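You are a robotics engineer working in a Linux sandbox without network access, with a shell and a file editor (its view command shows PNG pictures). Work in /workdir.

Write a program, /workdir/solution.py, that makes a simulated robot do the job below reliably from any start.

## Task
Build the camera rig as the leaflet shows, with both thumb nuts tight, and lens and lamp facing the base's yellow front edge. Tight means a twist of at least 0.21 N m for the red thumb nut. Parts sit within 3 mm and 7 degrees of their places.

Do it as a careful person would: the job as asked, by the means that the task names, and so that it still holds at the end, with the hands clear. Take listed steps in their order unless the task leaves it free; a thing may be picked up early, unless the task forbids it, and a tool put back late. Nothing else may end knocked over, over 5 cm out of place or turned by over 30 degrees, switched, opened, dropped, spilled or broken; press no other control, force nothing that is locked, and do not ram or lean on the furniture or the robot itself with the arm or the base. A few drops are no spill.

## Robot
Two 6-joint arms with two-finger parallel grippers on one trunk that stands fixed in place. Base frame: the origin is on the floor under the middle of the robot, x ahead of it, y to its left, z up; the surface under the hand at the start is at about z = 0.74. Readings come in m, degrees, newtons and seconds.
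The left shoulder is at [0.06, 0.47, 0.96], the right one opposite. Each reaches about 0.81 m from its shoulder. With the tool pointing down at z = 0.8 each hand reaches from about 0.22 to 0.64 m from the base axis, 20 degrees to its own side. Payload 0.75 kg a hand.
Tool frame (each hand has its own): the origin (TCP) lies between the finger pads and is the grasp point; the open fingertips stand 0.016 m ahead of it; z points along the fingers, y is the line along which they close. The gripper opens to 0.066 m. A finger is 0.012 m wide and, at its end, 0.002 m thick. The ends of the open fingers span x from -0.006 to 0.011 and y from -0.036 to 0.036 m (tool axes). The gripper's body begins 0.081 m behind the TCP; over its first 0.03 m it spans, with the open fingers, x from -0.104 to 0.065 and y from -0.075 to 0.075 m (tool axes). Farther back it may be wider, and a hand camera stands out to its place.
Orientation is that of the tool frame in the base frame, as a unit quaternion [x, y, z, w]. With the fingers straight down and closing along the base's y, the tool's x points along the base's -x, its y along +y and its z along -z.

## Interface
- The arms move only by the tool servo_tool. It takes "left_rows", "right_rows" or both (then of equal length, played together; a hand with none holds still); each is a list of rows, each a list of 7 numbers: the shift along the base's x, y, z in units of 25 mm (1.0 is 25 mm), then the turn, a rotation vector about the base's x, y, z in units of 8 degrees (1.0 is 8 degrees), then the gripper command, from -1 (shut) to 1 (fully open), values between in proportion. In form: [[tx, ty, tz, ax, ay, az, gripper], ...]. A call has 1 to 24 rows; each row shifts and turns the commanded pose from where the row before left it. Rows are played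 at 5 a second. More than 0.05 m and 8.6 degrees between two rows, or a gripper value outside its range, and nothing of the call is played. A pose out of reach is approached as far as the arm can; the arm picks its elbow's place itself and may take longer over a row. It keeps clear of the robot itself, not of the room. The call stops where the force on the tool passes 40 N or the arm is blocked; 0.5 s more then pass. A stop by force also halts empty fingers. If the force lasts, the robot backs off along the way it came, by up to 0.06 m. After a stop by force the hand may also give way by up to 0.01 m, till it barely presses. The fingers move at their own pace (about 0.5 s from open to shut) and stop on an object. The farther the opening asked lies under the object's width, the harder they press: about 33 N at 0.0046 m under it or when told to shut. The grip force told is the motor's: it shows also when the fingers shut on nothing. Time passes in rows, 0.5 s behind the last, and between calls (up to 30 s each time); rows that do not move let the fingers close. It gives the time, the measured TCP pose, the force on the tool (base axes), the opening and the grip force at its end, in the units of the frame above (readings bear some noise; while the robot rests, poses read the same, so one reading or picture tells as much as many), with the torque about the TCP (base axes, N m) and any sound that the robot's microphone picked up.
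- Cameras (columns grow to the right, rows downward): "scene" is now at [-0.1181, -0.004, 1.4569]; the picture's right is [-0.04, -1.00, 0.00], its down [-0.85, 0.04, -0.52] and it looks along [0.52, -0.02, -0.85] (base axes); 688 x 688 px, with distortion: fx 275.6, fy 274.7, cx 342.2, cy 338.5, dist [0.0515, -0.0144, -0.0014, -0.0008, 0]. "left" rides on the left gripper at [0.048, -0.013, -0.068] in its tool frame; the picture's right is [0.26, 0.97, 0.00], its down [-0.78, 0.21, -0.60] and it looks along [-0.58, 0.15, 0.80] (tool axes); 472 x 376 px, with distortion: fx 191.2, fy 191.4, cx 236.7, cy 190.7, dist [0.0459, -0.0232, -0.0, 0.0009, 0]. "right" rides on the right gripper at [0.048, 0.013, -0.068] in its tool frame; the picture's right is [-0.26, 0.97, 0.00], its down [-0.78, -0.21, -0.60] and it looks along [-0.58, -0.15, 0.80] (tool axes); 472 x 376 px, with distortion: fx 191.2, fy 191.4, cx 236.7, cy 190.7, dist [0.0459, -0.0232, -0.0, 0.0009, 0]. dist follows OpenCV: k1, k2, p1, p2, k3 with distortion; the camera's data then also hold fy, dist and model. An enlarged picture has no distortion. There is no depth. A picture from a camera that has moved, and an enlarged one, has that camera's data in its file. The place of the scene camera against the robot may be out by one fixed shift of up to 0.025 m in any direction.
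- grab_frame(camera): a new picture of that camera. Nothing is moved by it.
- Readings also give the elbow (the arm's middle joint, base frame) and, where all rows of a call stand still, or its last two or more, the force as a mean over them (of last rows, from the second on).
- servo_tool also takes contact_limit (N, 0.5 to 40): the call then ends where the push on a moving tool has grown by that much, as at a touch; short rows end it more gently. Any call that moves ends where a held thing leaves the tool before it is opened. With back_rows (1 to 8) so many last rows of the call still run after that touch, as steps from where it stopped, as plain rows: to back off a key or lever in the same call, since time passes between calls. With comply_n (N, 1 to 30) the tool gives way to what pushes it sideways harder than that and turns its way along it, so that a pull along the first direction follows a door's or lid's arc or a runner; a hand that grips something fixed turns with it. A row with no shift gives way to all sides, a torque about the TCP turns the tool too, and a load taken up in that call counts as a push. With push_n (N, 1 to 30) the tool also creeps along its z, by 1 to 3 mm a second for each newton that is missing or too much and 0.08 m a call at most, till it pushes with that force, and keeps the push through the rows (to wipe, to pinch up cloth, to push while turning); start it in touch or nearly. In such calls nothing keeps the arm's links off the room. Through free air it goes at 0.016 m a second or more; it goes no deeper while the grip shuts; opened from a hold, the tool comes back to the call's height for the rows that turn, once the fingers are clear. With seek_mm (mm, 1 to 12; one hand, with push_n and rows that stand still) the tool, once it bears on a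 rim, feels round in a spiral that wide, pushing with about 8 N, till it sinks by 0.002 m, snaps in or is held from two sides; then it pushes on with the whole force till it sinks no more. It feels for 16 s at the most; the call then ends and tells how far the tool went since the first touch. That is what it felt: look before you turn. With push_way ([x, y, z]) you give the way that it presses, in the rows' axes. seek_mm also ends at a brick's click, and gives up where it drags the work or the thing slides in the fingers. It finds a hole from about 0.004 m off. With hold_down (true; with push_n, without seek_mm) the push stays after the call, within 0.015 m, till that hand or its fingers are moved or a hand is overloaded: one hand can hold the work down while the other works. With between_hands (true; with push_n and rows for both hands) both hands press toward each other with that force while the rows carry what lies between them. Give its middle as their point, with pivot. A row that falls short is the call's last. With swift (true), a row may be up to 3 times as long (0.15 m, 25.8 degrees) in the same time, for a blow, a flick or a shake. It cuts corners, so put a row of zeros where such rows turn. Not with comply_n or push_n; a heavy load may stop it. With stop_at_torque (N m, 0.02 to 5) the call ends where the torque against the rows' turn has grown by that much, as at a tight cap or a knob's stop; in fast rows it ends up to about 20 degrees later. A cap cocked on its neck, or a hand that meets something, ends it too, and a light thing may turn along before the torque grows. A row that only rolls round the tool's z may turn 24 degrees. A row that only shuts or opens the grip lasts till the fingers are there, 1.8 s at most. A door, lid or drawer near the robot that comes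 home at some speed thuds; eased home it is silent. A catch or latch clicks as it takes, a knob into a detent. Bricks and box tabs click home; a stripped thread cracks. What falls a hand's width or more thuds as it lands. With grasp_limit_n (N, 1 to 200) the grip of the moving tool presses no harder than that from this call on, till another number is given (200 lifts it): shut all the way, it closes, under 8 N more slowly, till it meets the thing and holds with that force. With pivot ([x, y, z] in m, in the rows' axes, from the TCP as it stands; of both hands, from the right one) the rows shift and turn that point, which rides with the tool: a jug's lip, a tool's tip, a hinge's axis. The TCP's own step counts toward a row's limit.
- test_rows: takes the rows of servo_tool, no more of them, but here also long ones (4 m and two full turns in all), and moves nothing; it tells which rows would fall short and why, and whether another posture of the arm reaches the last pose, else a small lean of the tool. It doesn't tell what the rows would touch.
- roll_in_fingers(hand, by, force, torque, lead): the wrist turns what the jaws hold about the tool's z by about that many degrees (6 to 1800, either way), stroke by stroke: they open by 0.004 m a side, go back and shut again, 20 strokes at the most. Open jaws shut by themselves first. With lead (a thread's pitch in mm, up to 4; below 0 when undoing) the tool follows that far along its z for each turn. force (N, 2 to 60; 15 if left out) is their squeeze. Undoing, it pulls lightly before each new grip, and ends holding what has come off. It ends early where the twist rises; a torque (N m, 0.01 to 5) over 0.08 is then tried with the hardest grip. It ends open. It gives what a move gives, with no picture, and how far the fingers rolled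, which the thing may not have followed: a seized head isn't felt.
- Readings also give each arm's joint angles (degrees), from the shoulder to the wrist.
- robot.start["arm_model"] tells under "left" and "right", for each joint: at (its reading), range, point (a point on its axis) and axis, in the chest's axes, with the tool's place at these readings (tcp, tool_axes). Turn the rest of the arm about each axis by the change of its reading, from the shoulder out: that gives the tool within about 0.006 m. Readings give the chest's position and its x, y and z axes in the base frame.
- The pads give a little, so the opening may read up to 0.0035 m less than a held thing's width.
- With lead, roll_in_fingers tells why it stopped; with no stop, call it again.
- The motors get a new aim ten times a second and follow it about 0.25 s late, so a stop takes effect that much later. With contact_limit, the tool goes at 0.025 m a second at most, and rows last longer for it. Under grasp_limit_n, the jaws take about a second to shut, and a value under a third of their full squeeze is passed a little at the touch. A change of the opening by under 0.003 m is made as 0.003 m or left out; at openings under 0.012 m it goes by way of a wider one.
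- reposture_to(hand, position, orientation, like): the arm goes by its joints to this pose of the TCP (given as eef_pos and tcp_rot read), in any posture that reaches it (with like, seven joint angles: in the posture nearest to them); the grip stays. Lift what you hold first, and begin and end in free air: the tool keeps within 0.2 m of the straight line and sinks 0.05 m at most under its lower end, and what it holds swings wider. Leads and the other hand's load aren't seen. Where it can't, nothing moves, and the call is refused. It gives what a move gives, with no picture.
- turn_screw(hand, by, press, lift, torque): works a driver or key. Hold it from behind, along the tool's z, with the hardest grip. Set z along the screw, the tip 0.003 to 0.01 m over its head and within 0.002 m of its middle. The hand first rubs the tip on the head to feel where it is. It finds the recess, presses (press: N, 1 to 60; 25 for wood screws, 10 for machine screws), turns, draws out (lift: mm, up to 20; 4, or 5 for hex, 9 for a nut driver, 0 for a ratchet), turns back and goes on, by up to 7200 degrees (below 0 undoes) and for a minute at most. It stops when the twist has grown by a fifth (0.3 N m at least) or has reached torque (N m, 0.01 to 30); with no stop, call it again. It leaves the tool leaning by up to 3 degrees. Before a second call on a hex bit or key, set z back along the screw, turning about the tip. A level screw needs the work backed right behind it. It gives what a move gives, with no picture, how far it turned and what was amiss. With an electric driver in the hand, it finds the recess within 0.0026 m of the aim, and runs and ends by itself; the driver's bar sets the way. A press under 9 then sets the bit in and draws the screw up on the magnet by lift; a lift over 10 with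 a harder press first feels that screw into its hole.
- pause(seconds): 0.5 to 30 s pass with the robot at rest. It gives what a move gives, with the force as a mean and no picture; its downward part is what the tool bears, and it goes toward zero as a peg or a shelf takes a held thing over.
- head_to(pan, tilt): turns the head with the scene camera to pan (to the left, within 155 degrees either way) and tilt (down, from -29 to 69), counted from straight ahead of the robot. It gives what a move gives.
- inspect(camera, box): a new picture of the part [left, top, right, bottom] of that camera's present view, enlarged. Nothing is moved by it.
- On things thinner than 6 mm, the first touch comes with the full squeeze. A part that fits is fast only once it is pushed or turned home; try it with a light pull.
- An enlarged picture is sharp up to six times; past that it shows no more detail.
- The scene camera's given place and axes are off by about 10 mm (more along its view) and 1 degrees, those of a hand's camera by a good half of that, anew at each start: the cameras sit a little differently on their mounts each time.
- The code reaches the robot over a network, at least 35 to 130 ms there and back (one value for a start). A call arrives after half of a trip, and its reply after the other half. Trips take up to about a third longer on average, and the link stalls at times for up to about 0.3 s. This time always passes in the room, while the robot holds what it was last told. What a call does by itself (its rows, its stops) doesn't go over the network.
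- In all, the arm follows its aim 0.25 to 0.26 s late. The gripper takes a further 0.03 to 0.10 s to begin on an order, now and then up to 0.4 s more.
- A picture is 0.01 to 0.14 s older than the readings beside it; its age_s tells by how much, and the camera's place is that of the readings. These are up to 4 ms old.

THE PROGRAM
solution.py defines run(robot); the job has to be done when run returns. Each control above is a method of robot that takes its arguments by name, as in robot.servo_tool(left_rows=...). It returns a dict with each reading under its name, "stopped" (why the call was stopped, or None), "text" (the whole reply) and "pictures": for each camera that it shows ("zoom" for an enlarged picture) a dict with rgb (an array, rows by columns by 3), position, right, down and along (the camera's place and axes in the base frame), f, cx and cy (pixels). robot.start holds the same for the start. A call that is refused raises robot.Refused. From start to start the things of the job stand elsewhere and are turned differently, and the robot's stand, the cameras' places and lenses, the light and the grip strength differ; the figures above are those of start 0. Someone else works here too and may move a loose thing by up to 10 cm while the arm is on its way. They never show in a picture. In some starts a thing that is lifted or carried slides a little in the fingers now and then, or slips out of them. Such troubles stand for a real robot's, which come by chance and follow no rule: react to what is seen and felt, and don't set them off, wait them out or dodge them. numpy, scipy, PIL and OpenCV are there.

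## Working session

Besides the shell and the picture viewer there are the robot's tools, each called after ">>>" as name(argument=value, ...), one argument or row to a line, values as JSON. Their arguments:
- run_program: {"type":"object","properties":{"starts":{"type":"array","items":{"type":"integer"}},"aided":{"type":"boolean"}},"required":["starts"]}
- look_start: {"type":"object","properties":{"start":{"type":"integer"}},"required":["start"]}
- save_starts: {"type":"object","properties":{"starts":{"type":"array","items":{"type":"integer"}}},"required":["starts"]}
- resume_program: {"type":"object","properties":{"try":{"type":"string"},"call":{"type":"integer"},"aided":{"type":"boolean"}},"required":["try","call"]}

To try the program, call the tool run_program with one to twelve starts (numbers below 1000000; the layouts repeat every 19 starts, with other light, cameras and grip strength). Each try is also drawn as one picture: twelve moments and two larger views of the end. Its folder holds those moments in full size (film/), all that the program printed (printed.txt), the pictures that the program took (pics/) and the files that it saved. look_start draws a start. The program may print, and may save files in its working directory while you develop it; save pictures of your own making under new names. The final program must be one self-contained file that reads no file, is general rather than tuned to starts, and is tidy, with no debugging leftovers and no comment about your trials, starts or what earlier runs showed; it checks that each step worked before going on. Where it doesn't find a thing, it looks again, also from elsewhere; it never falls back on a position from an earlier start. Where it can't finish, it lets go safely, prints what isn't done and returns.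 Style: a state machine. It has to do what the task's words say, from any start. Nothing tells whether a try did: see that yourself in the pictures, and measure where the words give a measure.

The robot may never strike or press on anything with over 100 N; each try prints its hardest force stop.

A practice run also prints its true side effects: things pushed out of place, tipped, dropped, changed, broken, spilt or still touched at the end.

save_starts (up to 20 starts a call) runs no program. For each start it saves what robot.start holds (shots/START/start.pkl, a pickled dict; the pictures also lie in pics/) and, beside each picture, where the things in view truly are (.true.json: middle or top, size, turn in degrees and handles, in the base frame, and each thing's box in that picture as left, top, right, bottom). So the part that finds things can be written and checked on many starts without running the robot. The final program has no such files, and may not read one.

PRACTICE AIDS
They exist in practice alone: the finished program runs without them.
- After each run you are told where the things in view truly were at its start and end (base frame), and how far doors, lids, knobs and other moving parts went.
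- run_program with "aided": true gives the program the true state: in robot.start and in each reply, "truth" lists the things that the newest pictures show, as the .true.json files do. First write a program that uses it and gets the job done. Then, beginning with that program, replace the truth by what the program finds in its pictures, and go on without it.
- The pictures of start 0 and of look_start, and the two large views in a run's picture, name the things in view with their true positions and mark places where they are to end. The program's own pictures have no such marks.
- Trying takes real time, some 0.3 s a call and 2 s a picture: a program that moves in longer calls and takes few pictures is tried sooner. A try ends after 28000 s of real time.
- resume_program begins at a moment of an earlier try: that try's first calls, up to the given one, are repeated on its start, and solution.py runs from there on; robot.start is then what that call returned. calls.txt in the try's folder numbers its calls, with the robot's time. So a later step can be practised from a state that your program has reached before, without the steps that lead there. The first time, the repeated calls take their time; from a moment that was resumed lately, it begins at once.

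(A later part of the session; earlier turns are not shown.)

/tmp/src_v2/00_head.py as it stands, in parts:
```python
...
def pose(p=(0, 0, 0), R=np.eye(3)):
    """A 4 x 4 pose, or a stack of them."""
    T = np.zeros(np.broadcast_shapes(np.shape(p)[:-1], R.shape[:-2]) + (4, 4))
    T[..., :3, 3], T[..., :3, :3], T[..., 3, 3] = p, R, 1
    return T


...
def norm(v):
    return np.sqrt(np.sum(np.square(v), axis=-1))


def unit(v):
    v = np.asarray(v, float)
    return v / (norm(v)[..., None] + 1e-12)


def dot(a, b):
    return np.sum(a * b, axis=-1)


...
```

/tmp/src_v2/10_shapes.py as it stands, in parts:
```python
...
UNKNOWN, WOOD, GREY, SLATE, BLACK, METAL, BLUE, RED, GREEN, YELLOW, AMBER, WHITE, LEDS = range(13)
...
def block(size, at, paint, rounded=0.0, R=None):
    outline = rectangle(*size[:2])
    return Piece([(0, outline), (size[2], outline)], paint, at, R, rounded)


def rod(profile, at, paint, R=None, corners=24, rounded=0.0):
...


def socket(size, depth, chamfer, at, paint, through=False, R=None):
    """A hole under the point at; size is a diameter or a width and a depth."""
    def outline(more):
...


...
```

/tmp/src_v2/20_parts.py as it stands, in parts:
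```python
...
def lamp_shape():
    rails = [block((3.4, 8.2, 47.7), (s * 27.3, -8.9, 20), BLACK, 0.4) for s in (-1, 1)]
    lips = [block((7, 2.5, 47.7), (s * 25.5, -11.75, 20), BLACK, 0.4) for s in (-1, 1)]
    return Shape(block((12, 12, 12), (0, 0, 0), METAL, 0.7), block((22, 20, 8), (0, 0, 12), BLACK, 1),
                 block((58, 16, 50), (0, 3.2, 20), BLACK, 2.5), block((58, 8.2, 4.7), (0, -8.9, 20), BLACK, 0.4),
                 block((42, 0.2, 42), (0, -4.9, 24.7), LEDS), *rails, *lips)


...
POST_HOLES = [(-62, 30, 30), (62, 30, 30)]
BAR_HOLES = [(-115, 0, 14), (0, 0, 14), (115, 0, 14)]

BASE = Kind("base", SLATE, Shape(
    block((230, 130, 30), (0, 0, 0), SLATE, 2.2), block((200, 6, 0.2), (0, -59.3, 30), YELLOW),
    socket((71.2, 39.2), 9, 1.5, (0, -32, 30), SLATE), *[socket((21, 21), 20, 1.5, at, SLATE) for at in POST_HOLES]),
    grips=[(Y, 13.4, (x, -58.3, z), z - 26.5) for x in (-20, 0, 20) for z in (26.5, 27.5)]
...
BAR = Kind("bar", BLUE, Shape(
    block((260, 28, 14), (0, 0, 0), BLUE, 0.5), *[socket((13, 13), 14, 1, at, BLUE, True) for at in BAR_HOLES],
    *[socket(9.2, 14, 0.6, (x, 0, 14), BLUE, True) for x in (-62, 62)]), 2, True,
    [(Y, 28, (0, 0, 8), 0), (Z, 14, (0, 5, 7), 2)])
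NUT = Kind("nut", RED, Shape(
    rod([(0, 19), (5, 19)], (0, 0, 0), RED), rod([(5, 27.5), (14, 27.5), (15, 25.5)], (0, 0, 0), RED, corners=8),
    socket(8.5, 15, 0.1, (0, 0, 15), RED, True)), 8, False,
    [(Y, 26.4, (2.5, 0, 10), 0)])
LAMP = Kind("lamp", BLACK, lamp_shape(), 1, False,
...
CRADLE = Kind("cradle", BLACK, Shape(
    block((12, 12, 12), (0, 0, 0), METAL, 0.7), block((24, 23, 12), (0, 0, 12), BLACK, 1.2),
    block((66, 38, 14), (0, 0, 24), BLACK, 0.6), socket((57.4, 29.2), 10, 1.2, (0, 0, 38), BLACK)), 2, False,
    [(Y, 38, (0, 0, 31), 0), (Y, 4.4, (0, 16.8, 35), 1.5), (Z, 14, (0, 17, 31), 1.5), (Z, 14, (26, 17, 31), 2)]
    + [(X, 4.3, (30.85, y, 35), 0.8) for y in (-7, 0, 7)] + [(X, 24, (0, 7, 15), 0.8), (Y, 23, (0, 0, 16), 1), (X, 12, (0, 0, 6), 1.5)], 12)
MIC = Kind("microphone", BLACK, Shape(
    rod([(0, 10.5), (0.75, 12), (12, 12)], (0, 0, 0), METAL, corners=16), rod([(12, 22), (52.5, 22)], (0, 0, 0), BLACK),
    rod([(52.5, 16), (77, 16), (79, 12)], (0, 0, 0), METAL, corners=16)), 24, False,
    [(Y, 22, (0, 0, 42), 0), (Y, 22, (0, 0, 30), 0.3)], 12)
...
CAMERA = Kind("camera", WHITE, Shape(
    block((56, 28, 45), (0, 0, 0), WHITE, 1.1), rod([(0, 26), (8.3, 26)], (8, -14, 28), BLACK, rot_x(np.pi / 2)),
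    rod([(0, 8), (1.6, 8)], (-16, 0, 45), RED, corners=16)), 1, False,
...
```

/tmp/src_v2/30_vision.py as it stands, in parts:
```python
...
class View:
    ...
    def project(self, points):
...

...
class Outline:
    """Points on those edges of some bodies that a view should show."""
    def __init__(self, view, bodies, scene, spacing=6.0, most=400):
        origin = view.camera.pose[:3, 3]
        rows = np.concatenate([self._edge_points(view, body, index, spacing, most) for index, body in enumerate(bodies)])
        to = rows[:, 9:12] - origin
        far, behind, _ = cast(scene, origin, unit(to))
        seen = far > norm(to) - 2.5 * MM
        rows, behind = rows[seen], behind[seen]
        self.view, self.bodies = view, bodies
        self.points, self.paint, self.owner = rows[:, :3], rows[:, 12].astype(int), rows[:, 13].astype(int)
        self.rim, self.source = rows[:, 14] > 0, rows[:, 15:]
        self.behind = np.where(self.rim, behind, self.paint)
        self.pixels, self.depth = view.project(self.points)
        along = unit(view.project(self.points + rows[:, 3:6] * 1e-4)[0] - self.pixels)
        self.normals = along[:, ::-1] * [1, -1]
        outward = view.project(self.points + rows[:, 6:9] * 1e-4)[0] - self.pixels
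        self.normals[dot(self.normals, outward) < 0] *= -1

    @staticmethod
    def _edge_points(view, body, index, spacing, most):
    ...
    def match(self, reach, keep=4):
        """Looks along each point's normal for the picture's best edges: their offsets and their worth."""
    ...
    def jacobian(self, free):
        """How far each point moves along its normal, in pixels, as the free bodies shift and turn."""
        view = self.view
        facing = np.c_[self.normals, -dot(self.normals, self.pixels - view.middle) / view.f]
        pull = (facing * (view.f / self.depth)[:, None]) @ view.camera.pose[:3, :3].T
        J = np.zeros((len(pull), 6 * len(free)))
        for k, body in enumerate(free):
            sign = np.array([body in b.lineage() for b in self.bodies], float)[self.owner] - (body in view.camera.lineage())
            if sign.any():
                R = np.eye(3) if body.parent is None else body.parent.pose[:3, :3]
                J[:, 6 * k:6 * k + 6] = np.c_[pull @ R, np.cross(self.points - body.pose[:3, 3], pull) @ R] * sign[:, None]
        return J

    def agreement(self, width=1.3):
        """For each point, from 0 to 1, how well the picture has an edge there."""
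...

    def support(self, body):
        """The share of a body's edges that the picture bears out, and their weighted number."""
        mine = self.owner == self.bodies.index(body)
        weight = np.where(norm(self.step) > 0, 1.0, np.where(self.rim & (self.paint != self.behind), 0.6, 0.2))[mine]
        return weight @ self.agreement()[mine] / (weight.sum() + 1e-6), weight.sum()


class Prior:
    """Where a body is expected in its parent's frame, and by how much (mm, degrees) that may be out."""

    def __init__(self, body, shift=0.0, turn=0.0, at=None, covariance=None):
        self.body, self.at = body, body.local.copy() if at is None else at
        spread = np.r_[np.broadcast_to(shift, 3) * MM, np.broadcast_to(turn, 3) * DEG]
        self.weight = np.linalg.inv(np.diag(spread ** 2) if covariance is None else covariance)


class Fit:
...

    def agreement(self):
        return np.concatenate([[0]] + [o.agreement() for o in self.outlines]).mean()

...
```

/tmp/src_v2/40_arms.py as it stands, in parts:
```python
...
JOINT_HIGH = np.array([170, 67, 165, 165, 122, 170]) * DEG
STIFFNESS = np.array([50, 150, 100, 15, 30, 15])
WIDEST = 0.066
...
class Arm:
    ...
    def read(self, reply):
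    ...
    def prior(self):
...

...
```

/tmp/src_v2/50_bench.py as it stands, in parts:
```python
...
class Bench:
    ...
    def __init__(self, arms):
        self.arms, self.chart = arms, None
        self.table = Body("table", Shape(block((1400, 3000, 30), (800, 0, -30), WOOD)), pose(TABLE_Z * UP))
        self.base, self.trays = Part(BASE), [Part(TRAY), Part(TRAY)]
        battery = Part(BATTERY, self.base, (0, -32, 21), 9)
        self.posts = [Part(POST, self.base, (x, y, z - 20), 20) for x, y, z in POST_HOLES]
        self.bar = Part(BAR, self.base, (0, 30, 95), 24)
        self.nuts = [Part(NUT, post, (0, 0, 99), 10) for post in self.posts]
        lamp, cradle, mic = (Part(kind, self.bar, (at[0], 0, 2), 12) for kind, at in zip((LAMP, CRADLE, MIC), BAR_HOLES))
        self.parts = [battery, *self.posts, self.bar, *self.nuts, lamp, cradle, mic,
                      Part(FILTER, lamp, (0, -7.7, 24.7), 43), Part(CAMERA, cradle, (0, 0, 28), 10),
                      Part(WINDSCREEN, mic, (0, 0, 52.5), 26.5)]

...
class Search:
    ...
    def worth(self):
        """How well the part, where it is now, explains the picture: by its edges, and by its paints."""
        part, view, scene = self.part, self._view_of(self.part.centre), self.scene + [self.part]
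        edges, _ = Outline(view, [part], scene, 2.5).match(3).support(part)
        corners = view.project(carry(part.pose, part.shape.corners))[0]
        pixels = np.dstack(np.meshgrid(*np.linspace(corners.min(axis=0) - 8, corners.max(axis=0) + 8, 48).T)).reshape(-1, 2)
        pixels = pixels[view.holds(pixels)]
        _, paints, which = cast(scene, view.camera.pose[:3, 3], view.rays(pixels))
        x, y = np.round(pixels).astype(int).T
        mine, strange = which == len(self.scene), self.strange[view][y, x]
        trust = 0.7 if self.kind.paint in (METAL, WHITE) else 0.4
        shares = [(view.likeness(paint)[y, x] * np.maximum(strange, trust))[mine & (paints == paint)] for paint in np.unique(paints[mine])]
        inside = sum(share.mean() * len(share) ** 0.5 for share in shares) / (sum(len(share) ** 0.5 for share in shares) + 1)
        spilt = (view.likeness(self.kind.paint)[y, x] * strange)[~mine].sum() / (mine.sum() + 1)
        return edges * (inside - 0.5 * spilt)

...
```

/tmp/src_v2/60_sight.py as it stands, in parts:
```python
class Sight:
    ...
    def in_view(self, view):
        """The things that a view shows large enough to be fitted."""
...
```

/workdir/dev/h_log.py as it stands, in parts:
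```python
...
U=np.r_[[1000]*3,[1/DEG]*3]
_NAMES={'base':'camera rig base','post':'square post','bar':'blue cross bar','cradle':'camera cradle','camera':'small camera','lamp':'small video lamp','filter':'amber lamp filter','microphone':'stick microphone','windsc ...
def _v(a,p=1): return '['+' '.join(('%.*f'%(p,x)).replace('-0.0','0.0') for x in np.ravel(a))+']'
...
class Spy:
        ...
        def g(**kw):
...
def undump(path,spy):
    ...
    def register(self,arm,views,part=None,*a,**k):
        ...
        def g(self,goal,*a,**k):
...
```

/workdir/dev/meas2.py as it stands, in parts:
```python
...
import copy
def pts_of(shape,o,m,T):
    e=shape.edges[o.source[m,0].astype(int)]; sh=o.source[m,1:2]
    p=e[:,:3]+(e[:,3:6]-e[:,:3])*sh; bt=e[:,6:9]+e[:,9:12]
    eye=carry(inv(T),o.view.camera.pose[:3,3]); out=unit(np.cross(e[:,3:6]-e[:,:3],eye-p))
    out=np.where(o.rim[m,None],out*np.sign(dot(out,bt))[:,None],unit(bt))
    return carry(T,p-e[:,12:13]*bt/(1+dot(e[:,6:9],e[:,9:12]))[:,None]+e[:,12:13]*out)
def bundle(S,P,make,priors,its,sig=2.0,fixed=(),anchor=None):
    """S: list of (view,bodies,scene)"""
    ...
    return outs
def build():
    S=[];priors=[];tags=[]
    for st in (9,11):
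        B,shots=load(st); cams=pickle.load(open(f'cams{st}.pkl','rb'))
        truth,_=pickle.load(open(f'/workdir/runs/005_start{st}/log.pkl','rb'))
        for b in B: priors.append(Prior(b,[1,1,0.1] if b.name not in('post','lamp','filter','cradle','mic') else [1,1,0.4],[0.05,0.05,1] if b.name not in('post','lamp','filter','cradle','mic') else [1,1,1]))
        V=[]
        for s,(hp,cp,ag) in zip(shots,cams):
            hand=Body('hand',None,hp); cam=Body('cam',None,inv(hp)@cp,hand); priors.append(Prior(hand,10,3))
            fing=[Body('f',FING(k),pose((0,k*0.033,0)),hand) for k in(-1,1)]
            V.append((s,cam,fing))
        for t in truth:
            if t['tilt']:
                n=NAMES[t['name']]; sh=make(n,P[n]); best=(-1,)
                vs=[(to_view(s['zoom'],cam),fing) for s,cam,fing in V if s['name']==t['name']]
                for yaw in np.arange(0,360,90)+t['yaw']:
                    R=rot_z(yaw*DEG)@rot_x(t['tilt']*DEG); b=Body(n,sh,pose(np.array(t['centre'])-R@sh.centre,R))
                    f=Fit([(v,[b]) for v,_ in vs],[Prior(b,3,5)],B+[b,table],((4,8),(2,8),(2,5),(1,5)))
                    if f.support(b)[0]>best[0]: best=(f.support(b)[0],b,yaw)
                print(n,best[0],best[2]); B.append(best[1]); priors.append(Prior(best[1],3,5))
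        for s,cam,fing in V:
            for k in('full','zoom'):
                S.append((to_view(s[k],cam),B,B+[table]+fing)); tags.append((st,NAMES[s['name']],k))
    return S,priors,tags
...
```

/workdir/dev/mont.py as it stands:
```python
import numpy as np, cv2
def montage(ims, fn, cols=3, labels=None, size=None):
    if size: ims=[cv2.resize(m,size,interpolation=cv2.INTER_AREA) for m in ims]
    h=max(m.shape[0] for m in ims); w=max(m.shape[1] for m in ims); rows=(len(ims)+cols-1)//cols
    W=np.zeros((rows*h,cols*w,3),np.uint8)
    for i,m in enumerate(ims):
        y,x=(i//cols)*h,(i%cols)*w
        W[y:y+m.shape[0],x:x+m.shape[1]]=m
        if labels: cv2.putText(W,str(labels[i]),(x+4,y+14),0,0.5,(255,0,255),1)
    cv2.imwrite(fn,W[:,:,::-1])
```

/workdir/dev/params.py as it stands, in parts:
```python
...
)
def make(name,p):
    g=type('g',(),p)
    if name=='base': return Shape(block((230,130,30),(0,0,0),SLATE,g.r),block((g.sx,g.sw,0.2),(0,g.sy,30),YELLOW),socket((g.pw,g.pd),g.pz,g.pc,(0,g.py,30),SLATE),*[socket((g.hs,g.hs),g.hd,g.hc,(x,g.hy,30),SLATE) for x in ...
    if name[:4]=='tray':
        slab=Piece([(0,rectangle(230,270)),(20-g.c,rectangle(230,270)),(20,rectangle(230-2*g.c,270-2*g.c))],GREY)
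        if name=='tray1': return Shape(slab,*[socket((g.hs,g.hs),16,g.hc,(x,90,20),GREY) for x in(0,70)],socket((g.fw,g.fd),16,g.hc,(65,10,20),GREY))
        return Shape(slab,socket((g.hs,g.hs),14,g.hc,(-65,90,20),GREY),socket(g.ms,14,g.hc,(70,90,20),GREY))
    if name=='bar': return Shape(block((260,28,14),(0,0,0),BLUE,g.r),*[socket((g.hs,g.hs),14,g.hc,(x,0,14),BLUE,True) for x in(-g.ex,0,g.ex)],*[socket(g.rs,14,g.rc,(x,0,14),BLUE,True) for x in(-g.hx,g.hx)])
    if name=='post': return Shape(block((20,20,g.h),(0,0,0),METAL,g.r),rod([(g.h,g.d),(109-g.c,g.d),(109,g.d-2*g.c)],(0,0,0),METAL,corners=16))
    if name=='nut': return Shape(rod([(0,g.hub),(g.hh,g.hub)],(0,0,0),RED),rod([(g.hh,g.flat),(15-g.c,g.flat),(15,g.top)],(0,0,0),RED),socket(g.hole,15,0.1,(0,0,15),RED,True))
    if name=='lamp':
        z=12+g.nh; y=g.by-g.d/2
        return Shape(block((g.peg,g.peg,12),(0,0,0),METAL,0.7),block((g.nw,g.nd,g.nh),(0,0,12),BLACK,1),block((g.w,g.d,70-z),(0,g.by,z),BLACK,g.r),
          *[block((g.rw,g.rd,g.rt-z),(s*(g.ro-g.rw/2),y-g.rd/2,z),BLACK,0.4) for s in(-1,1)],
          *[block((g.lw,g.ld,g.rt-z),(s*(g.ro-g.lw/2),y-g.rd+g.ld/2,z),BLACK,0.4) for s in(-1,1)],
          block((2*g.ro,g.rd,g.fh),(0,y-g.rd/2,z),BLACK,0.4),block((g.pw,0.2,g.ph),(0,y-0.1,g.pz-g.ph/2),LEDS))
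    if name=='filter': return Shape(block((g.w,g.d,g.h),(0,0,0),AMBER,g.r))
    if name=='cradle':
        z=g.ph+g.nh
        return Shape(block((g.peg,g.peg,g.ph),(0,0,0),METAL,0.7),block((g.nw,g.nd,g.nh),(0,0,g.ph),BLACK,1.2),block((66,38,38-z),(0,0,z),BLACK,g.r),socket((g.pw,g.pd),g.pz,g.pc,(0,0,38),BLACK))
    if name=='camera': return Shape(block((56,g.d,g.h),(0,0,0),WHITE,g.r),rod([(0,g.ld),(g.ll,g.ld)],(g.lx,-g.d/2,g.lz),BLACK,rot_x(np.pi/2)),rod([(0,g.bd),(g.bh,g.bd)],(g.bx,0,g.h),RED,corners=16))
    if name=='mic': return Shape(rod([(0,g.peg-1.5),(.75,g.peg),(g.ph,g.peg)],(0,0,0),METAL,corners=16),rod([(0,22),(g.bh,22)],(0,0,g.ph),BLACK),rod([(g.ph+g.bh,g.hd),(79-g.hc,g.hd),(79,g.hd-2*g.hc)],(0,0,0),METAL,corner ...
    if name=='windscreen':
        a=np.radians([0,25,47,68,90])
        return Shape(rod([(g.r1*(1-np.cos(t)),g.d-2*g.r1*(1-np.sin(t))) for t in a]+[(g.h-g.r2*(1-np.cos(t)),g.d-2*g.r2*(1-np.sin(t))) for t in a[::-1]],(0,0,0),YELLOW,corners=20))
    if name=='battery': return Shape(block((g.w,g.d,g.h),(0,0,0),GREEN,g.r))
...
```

```bash
cd /workdir/dev; cat > looks.py <<'E'
from lib import *
exec(compile(open('/workdir/dev/h_log.py').read(),'h_log','exec'))
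def look_of(run,n):
    return undump('/workdir/runs/%s/looks/%03d.pkl'%(run,n),None)
E
cat > t_shape.py <<'E'
from looks import *
import copy
src=open('meas2.py').read(); exec(src[src.index('def pts_of'):src.index('def build')])
src=open('params.py').read(); exec(src[src.index('def make'):src.index('NAMES=')].replace("'mic'","'microphone'").replace("(15,g.top)],(0,0,0),RED)","(15,g.top)],(0,0,0),RED,corners=8)"))
P=dict(base=dict(r=2.2,hx=62,hy=30,hs=21,hc=1.5,hd=20,py=-32,pw=71.2,pd=39.2,pc=1.5,pz=9,sx=200,sy=-59.3,sw=6),
 bar=dict(r=0.5,ex=114,hx=62,hs=13,hc=1,rs=9.2,rc=0.6),post=dict(r=0.9,h=85,d=7.8,c=1),nut=dict(hub=19,hh=5,flat=27.5,c=1,top=25.5,hole=8.5),
 lamp=dict(r=2.5,peg=12,nw=22,nd=20,nh=8,w=58,d=16,by=3.2,rt=67.7,rw=3.4,ro=29,rd=8.2,lw=7,ld=2.5,fh=4.7,pw=42,ph=42,pz=45.7),
 filter=dict(r=1,w=50,d=4,h=62),cradle=dict(r=0.6,peg=12,ph=12,nw=24,nd=23,nh=12,pw=57.4,pd=29.2,pc=1.2,pz=9),
 camera=dict(r=1.1,d=28,h=45,lx=8,lz=28,ld=26,ll=8.3,bx=-16,bd=8,bh=1.6),microphone=dict(peg=12,ph=12,bh=40.5,hd=16,hc=2),
 windscreen=dict(r1=3.7,r2=12,d=32,h=42),battery=dict(r=2.2,w=70,d=38,h=24))
S=[];priors=[]
for run,ns in (('017_start26',range(6,176,5)),('017_start22',range(62,200,6))):
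  for n in ns:
    try: job,arm,views,part,a,k,tr=look_of(run,n)
    except FileNotFoundError: continue
    views=[v for v in views if v.camera is not job.cameras.head]
    pa=arm.prior(); fit=job.sight.register(arm,views,part,*a,**k)
    if fit.agreement()<0.62: continue
    v=views[-1]; things=[t for t in job.sight.in_view(v) if t.name!='tray' and v.project(t.centre)[1]<0.25]
    if not things: continue
    S.append((v,things,job.bench.scene)); priors+=[Prior(arm.hand,0.7,0.2)]+[Prior(t,1,1) if not t.kind.large else Prior(t,(2,2,.3),(.1,.1,1)) for t in things]
print(len(S),len(priors))
bundle(S,P,make,priors,[(5,1),(4,.7),(4,.5),(3,.4),(3,.4)])
E
time python3 t_shape.py
```

```text
56 255
agree 0.710 bias 0.07; agree 0.715 bias 0.06; agree 0.724 bias 0.06; agree 0.727 bias 0.09; agree 0.731 bias 0.09; 
base r=2.6 hx=62.1 hy=29.8 hs=22.6 hc=0.7 hd=22.3? py=-32.4 pw=71.3 pd=40.1 pc=1.6 pz=9.1? sx=200.7? sy=-59.3 sw=5.2
bar r=0.3 ex=114.4 hx=61.7 hs=13.1 hc=0.1 rs=9.6 rc=0.1
post r=1.0 h=84.7 d=7.6 c=0.7
nut hub=18.4? hh=4.9 flat=27.9 c=1.4 top=25.6 hole=8.5
lamp r=2.0 peg=12.0? nw=23.4? nd=19.8? nh=8.5? w=58.4 d=16.1 by=3.2 rt=67.8 rw=3.3 ro=29.2 rd=7.9 lw=7.7 ld=3.1 fh=3.7 pw=42.5? ph=40.9? pz=45.7?
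filter r=1.1? w=50.4? d=4.0 h=62.4?
cradle r=0.7 peg=11.8 ph=11.8 nw=23.7 nd=21.8 nh=12.2 pw=57.2 pd=29.0 pc=1.2 pz=8.9
camera r=1.5 d=28.3 h=45.5? lx=8.0 lz=28.7? ld=25.8 ll=8.1 bx=-16.1 bd=7.9 bh=1.5
microphone peg=12.0? ph=12.1 bh=40.1 hd=15.9 hc=1.9
windscreen r1=3.1? r2=13.8? d=31.9? h=43.8?
battery r=1.9? w=70.1? d=38.2 h=23.7?
real	0m10.490s
user	0m9.712s
sys	0m0.288s
```

```bash
cd /workdir && python3 - <<'E'
p='src/20_parts.py'; s=open(p).read()
s=s.replace("block((200, 6, 0.2), (0, -59.3, 30), YELLOW)","block((200, 5.2, 0.2), (0, -59.3, 30), YELLOW)").replace("(0, 0, 0), SLATE, 2.2)","(0, 0, 0), SLATE, 2.5)")
s=s.replace("socket((71.2, 39.2), 9, 1.5, (0, -32, 30), SLATE), *[socket((21, 21), 20, 1.5, at, SLATE)","socket((71.2, 39.4), 9, 1.7, (0, -32.2, 30), SLATE), *[socket((21.2, 21.2), 20, 1.5, at, SLATE)")
s=s.replace("BAR_HOLES = [(-115, 0, 14), (0, 0, 14), (115, 0, 14)]","BAR_HOLES = [(-114, 0, 14), (0, 0, 14), (114, 0, 14)]")
s=s.replace("socket((13, 13), 14, 1, at, BLUE, True)","socket((13, 13), 14, 0.2, at, BLUE, True)").replace("socket(9.2, 14, 0.6,","socket(9.3, 14, 0.2,")
s=s.replace("rod([(5, 27.5), (14, 27.5), (15, 25.5)]","rod([(5, 27.8), (13.7, 27.8), (15, 25.5)]").replace("rod([(0, 19), (5, 19)]","rod([(0, 18.5), (5, 18.5)]")
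s=s.replace("block((58, 16, 50), (0, 3.2, 20), BLACK, 2.5), block((58, 8.2, 4.7)","block((58.2, 16, 50), (0, 3.2, 20), BLACK, 2.1), block((58, 8.2, 4)")
s=s.replace("block((24, 23, 12), (0, 0, 12), BLACK, 1.2)","block((24, 22, 12), (0, 0, 12), BLACK, 1.2)").replace("socket((57.4, 29.2), 10, 1.2,","socket((57.2, 29.2), 9, 1.2,").replace("(Y, 23, (0, 0, 16), 1)","(Y, 22, (0, 0, 16), 1)")
s=s.replace("rod([(12, 22), (52.5, 22)]","rod([(12, 22), (52, 22)]").replace("rod([(52.5, 16), (77, 16)","rod([(52, 16), (77, 16)")
s=s.replace("block((56, 28, 45), (0, 0, 0), WHITE, 1.1)","block((56, 28, 45), (0, 0, 0), WHITE, 1.3)")
s=s.replace("[(Y, 26.4, (2.5, 0, 10), 0)])","[(Y, 26.4, (2.5, 0, 7.5), 0)])")
open(p,'w').write(s)
p='src/50_bench.py'; s=open(p).read()
s=s.replace("(0, -32, 21), 9)","(0, -32.2, 21), 9)").replace("(0, -7.7, 24.7), 43)","(0, -7.7, 24), 44)").replace("(0, 0, 28), 10)","(0, 0, 29), 9)").replace("(0, 0, 52.5), 26.5)","(0, 0, 52), 27)")
open(p,'w').write(s)
p='src/40_arms.py'; s=open(p).read()
s=s.replace("STIFFNESS = np.array([50, 150, 100, 15, 30, 15])","STIFFNESS = np.array([72, 240, 200, 55, 120, 20])")
open(p,'w').write(s)

p='src/30_vision.py'; s=open(p).read()
s=s.replace('''        view = self.view
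        facing = np.c_[self.normals, -dot(self.normals, self.pixels - view.middle) / view.f]
        pull = (facing * (view.f / self.depth)[:, None]) @ view.camera.pose[:3, :3].T
''','''        view, pull = self.view, self.facing * (self.view.f / self.depth)[:, None]
''')
s=s.replace('''        self.normals[dot(self.normals, outward) < 0] *= -1
''','''        self.normals[dot(self.normals, outward) < 0] *= -1
        self.facing = np.c_[self.normals, -dot(self.normals, self.pixels - view.middle) / view.f] @ view.camera.pose[:3, :3].T
''')
old=s[s.index("    def support(self, body):\n        \"\"\"The share of a body's edges that the picture bears"):s.index("class Prior:")]
new='''    def evidence(self, body):
        """Two sums over the directions that a body's edges fix: of the edges that the picture bears out, and of all."""
        weight = np.where(norm(self.step) > 0, 1.0, np.where(self.rim & (self.paint != self.behind), 0.6, 0.2))
        weight *= self.owner == self.bodies.index(body)
        facing = unit(self.facing)
        return np.array([facing.T @ (facing * share[:, None]) for share in (weight * self.agreement(), weight)])


def support(outlines, body):
    """The share of a body's edges that the pictures bear out."""
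    borne, expected = sum((o.evidence(body) for o in outlines if body in o.bodies), np.zeros((2, 3, 3)))
    return np.trace(borne) / (np.trace(expected) + 1e-6)


def firmness(outlines, body):
    """As support, for the direction in which it is least: a body that lies off along its length has little of it."""
    borne, expected = sum((o.evidence(body) for o in outlines if body in o.bodies), np.array([1.2, 2])[:, None, None] * np.eye(3))
    return np.linalg.eigvals(np.linalg.solve(expected, borne)).real.min()


'''
s=s.replace(old,new)
old=s[s.index("    def support(self, body):\n        \"\"\"The share of a body's edges that the pictures bear out, and"):s.index("    def agreement(self):\n        return np.concatenate")]
s=s.replace(old,"")
open(p,'w').write(s)
p='src/50_bench.py'; s=open(p).read()
s=s.replace("edges, _ = Outline(view, [part], scene, 2.5).match(3).support(part)","edges = support([Outline(view, [part], scene, 2.5).match(3)], part)")
open(p,'w').write(s)
E
cd dev; cat > t_firm.py <<'E'
from looks import *
for run in sys.argv[1:]:
    R={}
    for n in range(6,230):
        try: job,arm,views,part,a,k,tr=look_of(run,n)
        except FileNotFoundError: break
        for t in job.bench.things: t.shape=t.kind.shape
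        fit=job.sight.register(arm,views,part,*a,**k); b=job.bench.base
        R.setdefault(part.name[:4],[]).append((n,support(fit.outlines,part),firmness(fit.outlines,part)))
        if part is not b and any(b in o.bodies for o in fit.outlines): R.setdefault('BASE',[]).append((n,support(fit.outlines,b),firmness(fit.outlines,b)))
    for k,v in R.items():
        v=np.array(v); print(run[-2:],k,'med %.2f %.2f low:'%tuple(np.median(v[:,1:],axis=0)),' '.join('L%d %.2f/%.2f'%tuple(x) for x in v[np.argsort(v[:,2])[:(14 if k=='BASE' and '22' in run else 4)]]))
E
python3 t_firm.py 017_start26 & python3 t_firm.py 017_start22; wait
```

```text
22 base med 0.74 0.22 low: L9 0.12/0.11 L15 0.73/0.15 L19 0.73/0.17 L12 0.73/0.19
22 batt med 0.65 0.58 low: L20 0.01/0.02 L43 0.22/0.04 L61 0.58/0.24 L64 0.49/0.31
22 BASE med 0.72 0.60 low: L29 0.62/0.07 L31 0.58/0.07 L38 0.59/0.07 L35 0.60/0.08 L27 0.60/0.09 L32 0.57/0.09 L34 0.55/0.09 L25 0.52/0.09 L36 0.60/0.09 L26 0.58/0.09 L39 0.57/0.10 L33 0.56/0.10 L30 0.60/0.10 L28 0.61/0.10
22 post med 0.63 0.51 low: L88 0.57/0.41 L71 0.60/0.44 L86 0.61/0.45 L75 0.60/0.47
22 bar med 0.76 0.68 low: L109 0.69/0.64 L102 0.76/0.64 L108 0.72/0.66 L110 0.78/0.67
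22 nut med 0.67 0.62 low: L132 0.59/0.27 L126 0.51/0.47 L111 0.59/0.49 L127 0.60/0.53
22 lamp med 0.66 0.58 low: L147 0.63/0.46 L149 0.64/0.49 L148 0.66/0.50 L150 0.66/0.52
22 crad med 0.78 0.73 low: L155 0.62/0.48 L154 0.67/0.51 L153 0.65/0.52 L152 0.70/0.57
22 micr med 0.77 0.72 low: L170 0.61/0.44 L169 0.66/0.51 L171 0.68/0.57 L172 0.70/0.65
22 filt med 0.74 0.57 low: L180 0.68/0.22 L181 0.74/0.29 L182 0.77/0.37 L183 0.72/0.49
22 came med 0.69 0.63 low: L192 0.69/0.59 L198 0.69/0.60 L197 0.67/0.62 L196 0.67/0.62
26 base med 0.87 0.74 low: L6 0.84/0.70 L9 0.85/0.73 L8 0.91/0.76 L7 0.89/0.76
26 batt med 0.65 0.58 low: L11 0.73/0.39 L17 0.60/0.55 L19 0.60/0.55 L20 0.69/0.56
26 BASE med 0.75 0.68 low: L16 0.72/0.28 L108 0.52/0.35 L66 0.54/0.37 L97 0.63/0.46
26 post med 0.70 0.62 low: L37 0.71/0.52 L31 0.56/0.52 L32 0.57/0.53 L30 0.60/0.55
26 bar med 0.81 0.66 low: L45 0.80/0.64 L43 0.82/0.65 L41 0.77/0.66 L44 0.81/0.66
26 nut med 0.69 0.64 low: L47 0.53/0.49 L63 0.59/0.54 L79 0.62/0.55 L64 0.60/0.55
26 lamp med 0.73 0.63 low: L87 0.76/0.41 L88 0.78/0.42 L96 0.74/0.60 L89 0.80/0.60
26 crad med 0.75 0.69 low: L109 0.52/0.31 L108 0.55/0.33 L107 0.61/0.41 L99 0.72/0.44
26 micr med 0.70 0.62 low: L132 0.78/0.56 L134 0.63/0.57 L137 0.66/0.60 L138 0.67/0.61
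26 filt med 0.75 0.71 low: L143 0.75/0.30 L141 0.75/0.42 L142 0.75/0.45 L144 0.72/0.53
26 came med 0.77 0.70 low: L154 0.63/0.57 L153 0.63/0.57 L155 0.67/0.61 L152 0.71/0.61
26 wind med 0.76 0.68 low: L168 0.73/0.62 L174 0.75/0.65 L172 0.75/0.67 L173 0.77/0.67
```

```bash
cd /workdir && wc -l src/*.py dev/*.py && cat build.sh && ls runs | tail -8
```

```text
   103 src/00_head.py
   163 src/10_shapes.py
   104 src/20_parts.py
   320 src/30_vision.py
   289 src/40_arms.py
    63 src/45_cameras.py
   239 src/50_bench.py
    82 src/60_sight.py
   239 src/70_plan.py
   287 src/80_job.py
    16 dev/an1.py
    16 dev/an2.py
    23 dev/an_rep.py
    50 dev/basic.py
    25 dev/err1.py
    38 dev/fing.py
    30 dev/h_collect.py
     6 dev/h_e1.py
    26 dev/h_e2.py
   141 dev/h_log.py
    29 dev/h_rep.py
    26 dev/lib.py
     4 dev/looks.py
    28 dev/meas1.py
    78 dev/meas2.py
    10 dev/mont.py
    45 dev/params.py
    15 dev/plot.py
     9 dev/show.py
     5 dev/showm.py
     7 dev/t_cr.py
    49 dev/t_find.py
    12 dev/t_firm.py
    26 dev/t_grasp.py
    15 dev/t_hand.py
    11 dev/t_k.py
    25 dev/t_look.py
     3 dev/t_parts.py
    12 dev/t_plan.py
    23 dev/t_shape.py
     7 dev/t_show.py
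     6 dev/t_str.py
  2705 total
#!/bin/sh
# build.sh [dev file...] : concatenates src and optional dev hooks into solution.py
cd /workdir; cat src/*.py "$@" > solution.py; python3 -m py_compile solution.py && wc -l solution.py
012_start26
012_start31
013_start31
014_start31
015_start31
016_start31
017_start22
017_start26
```

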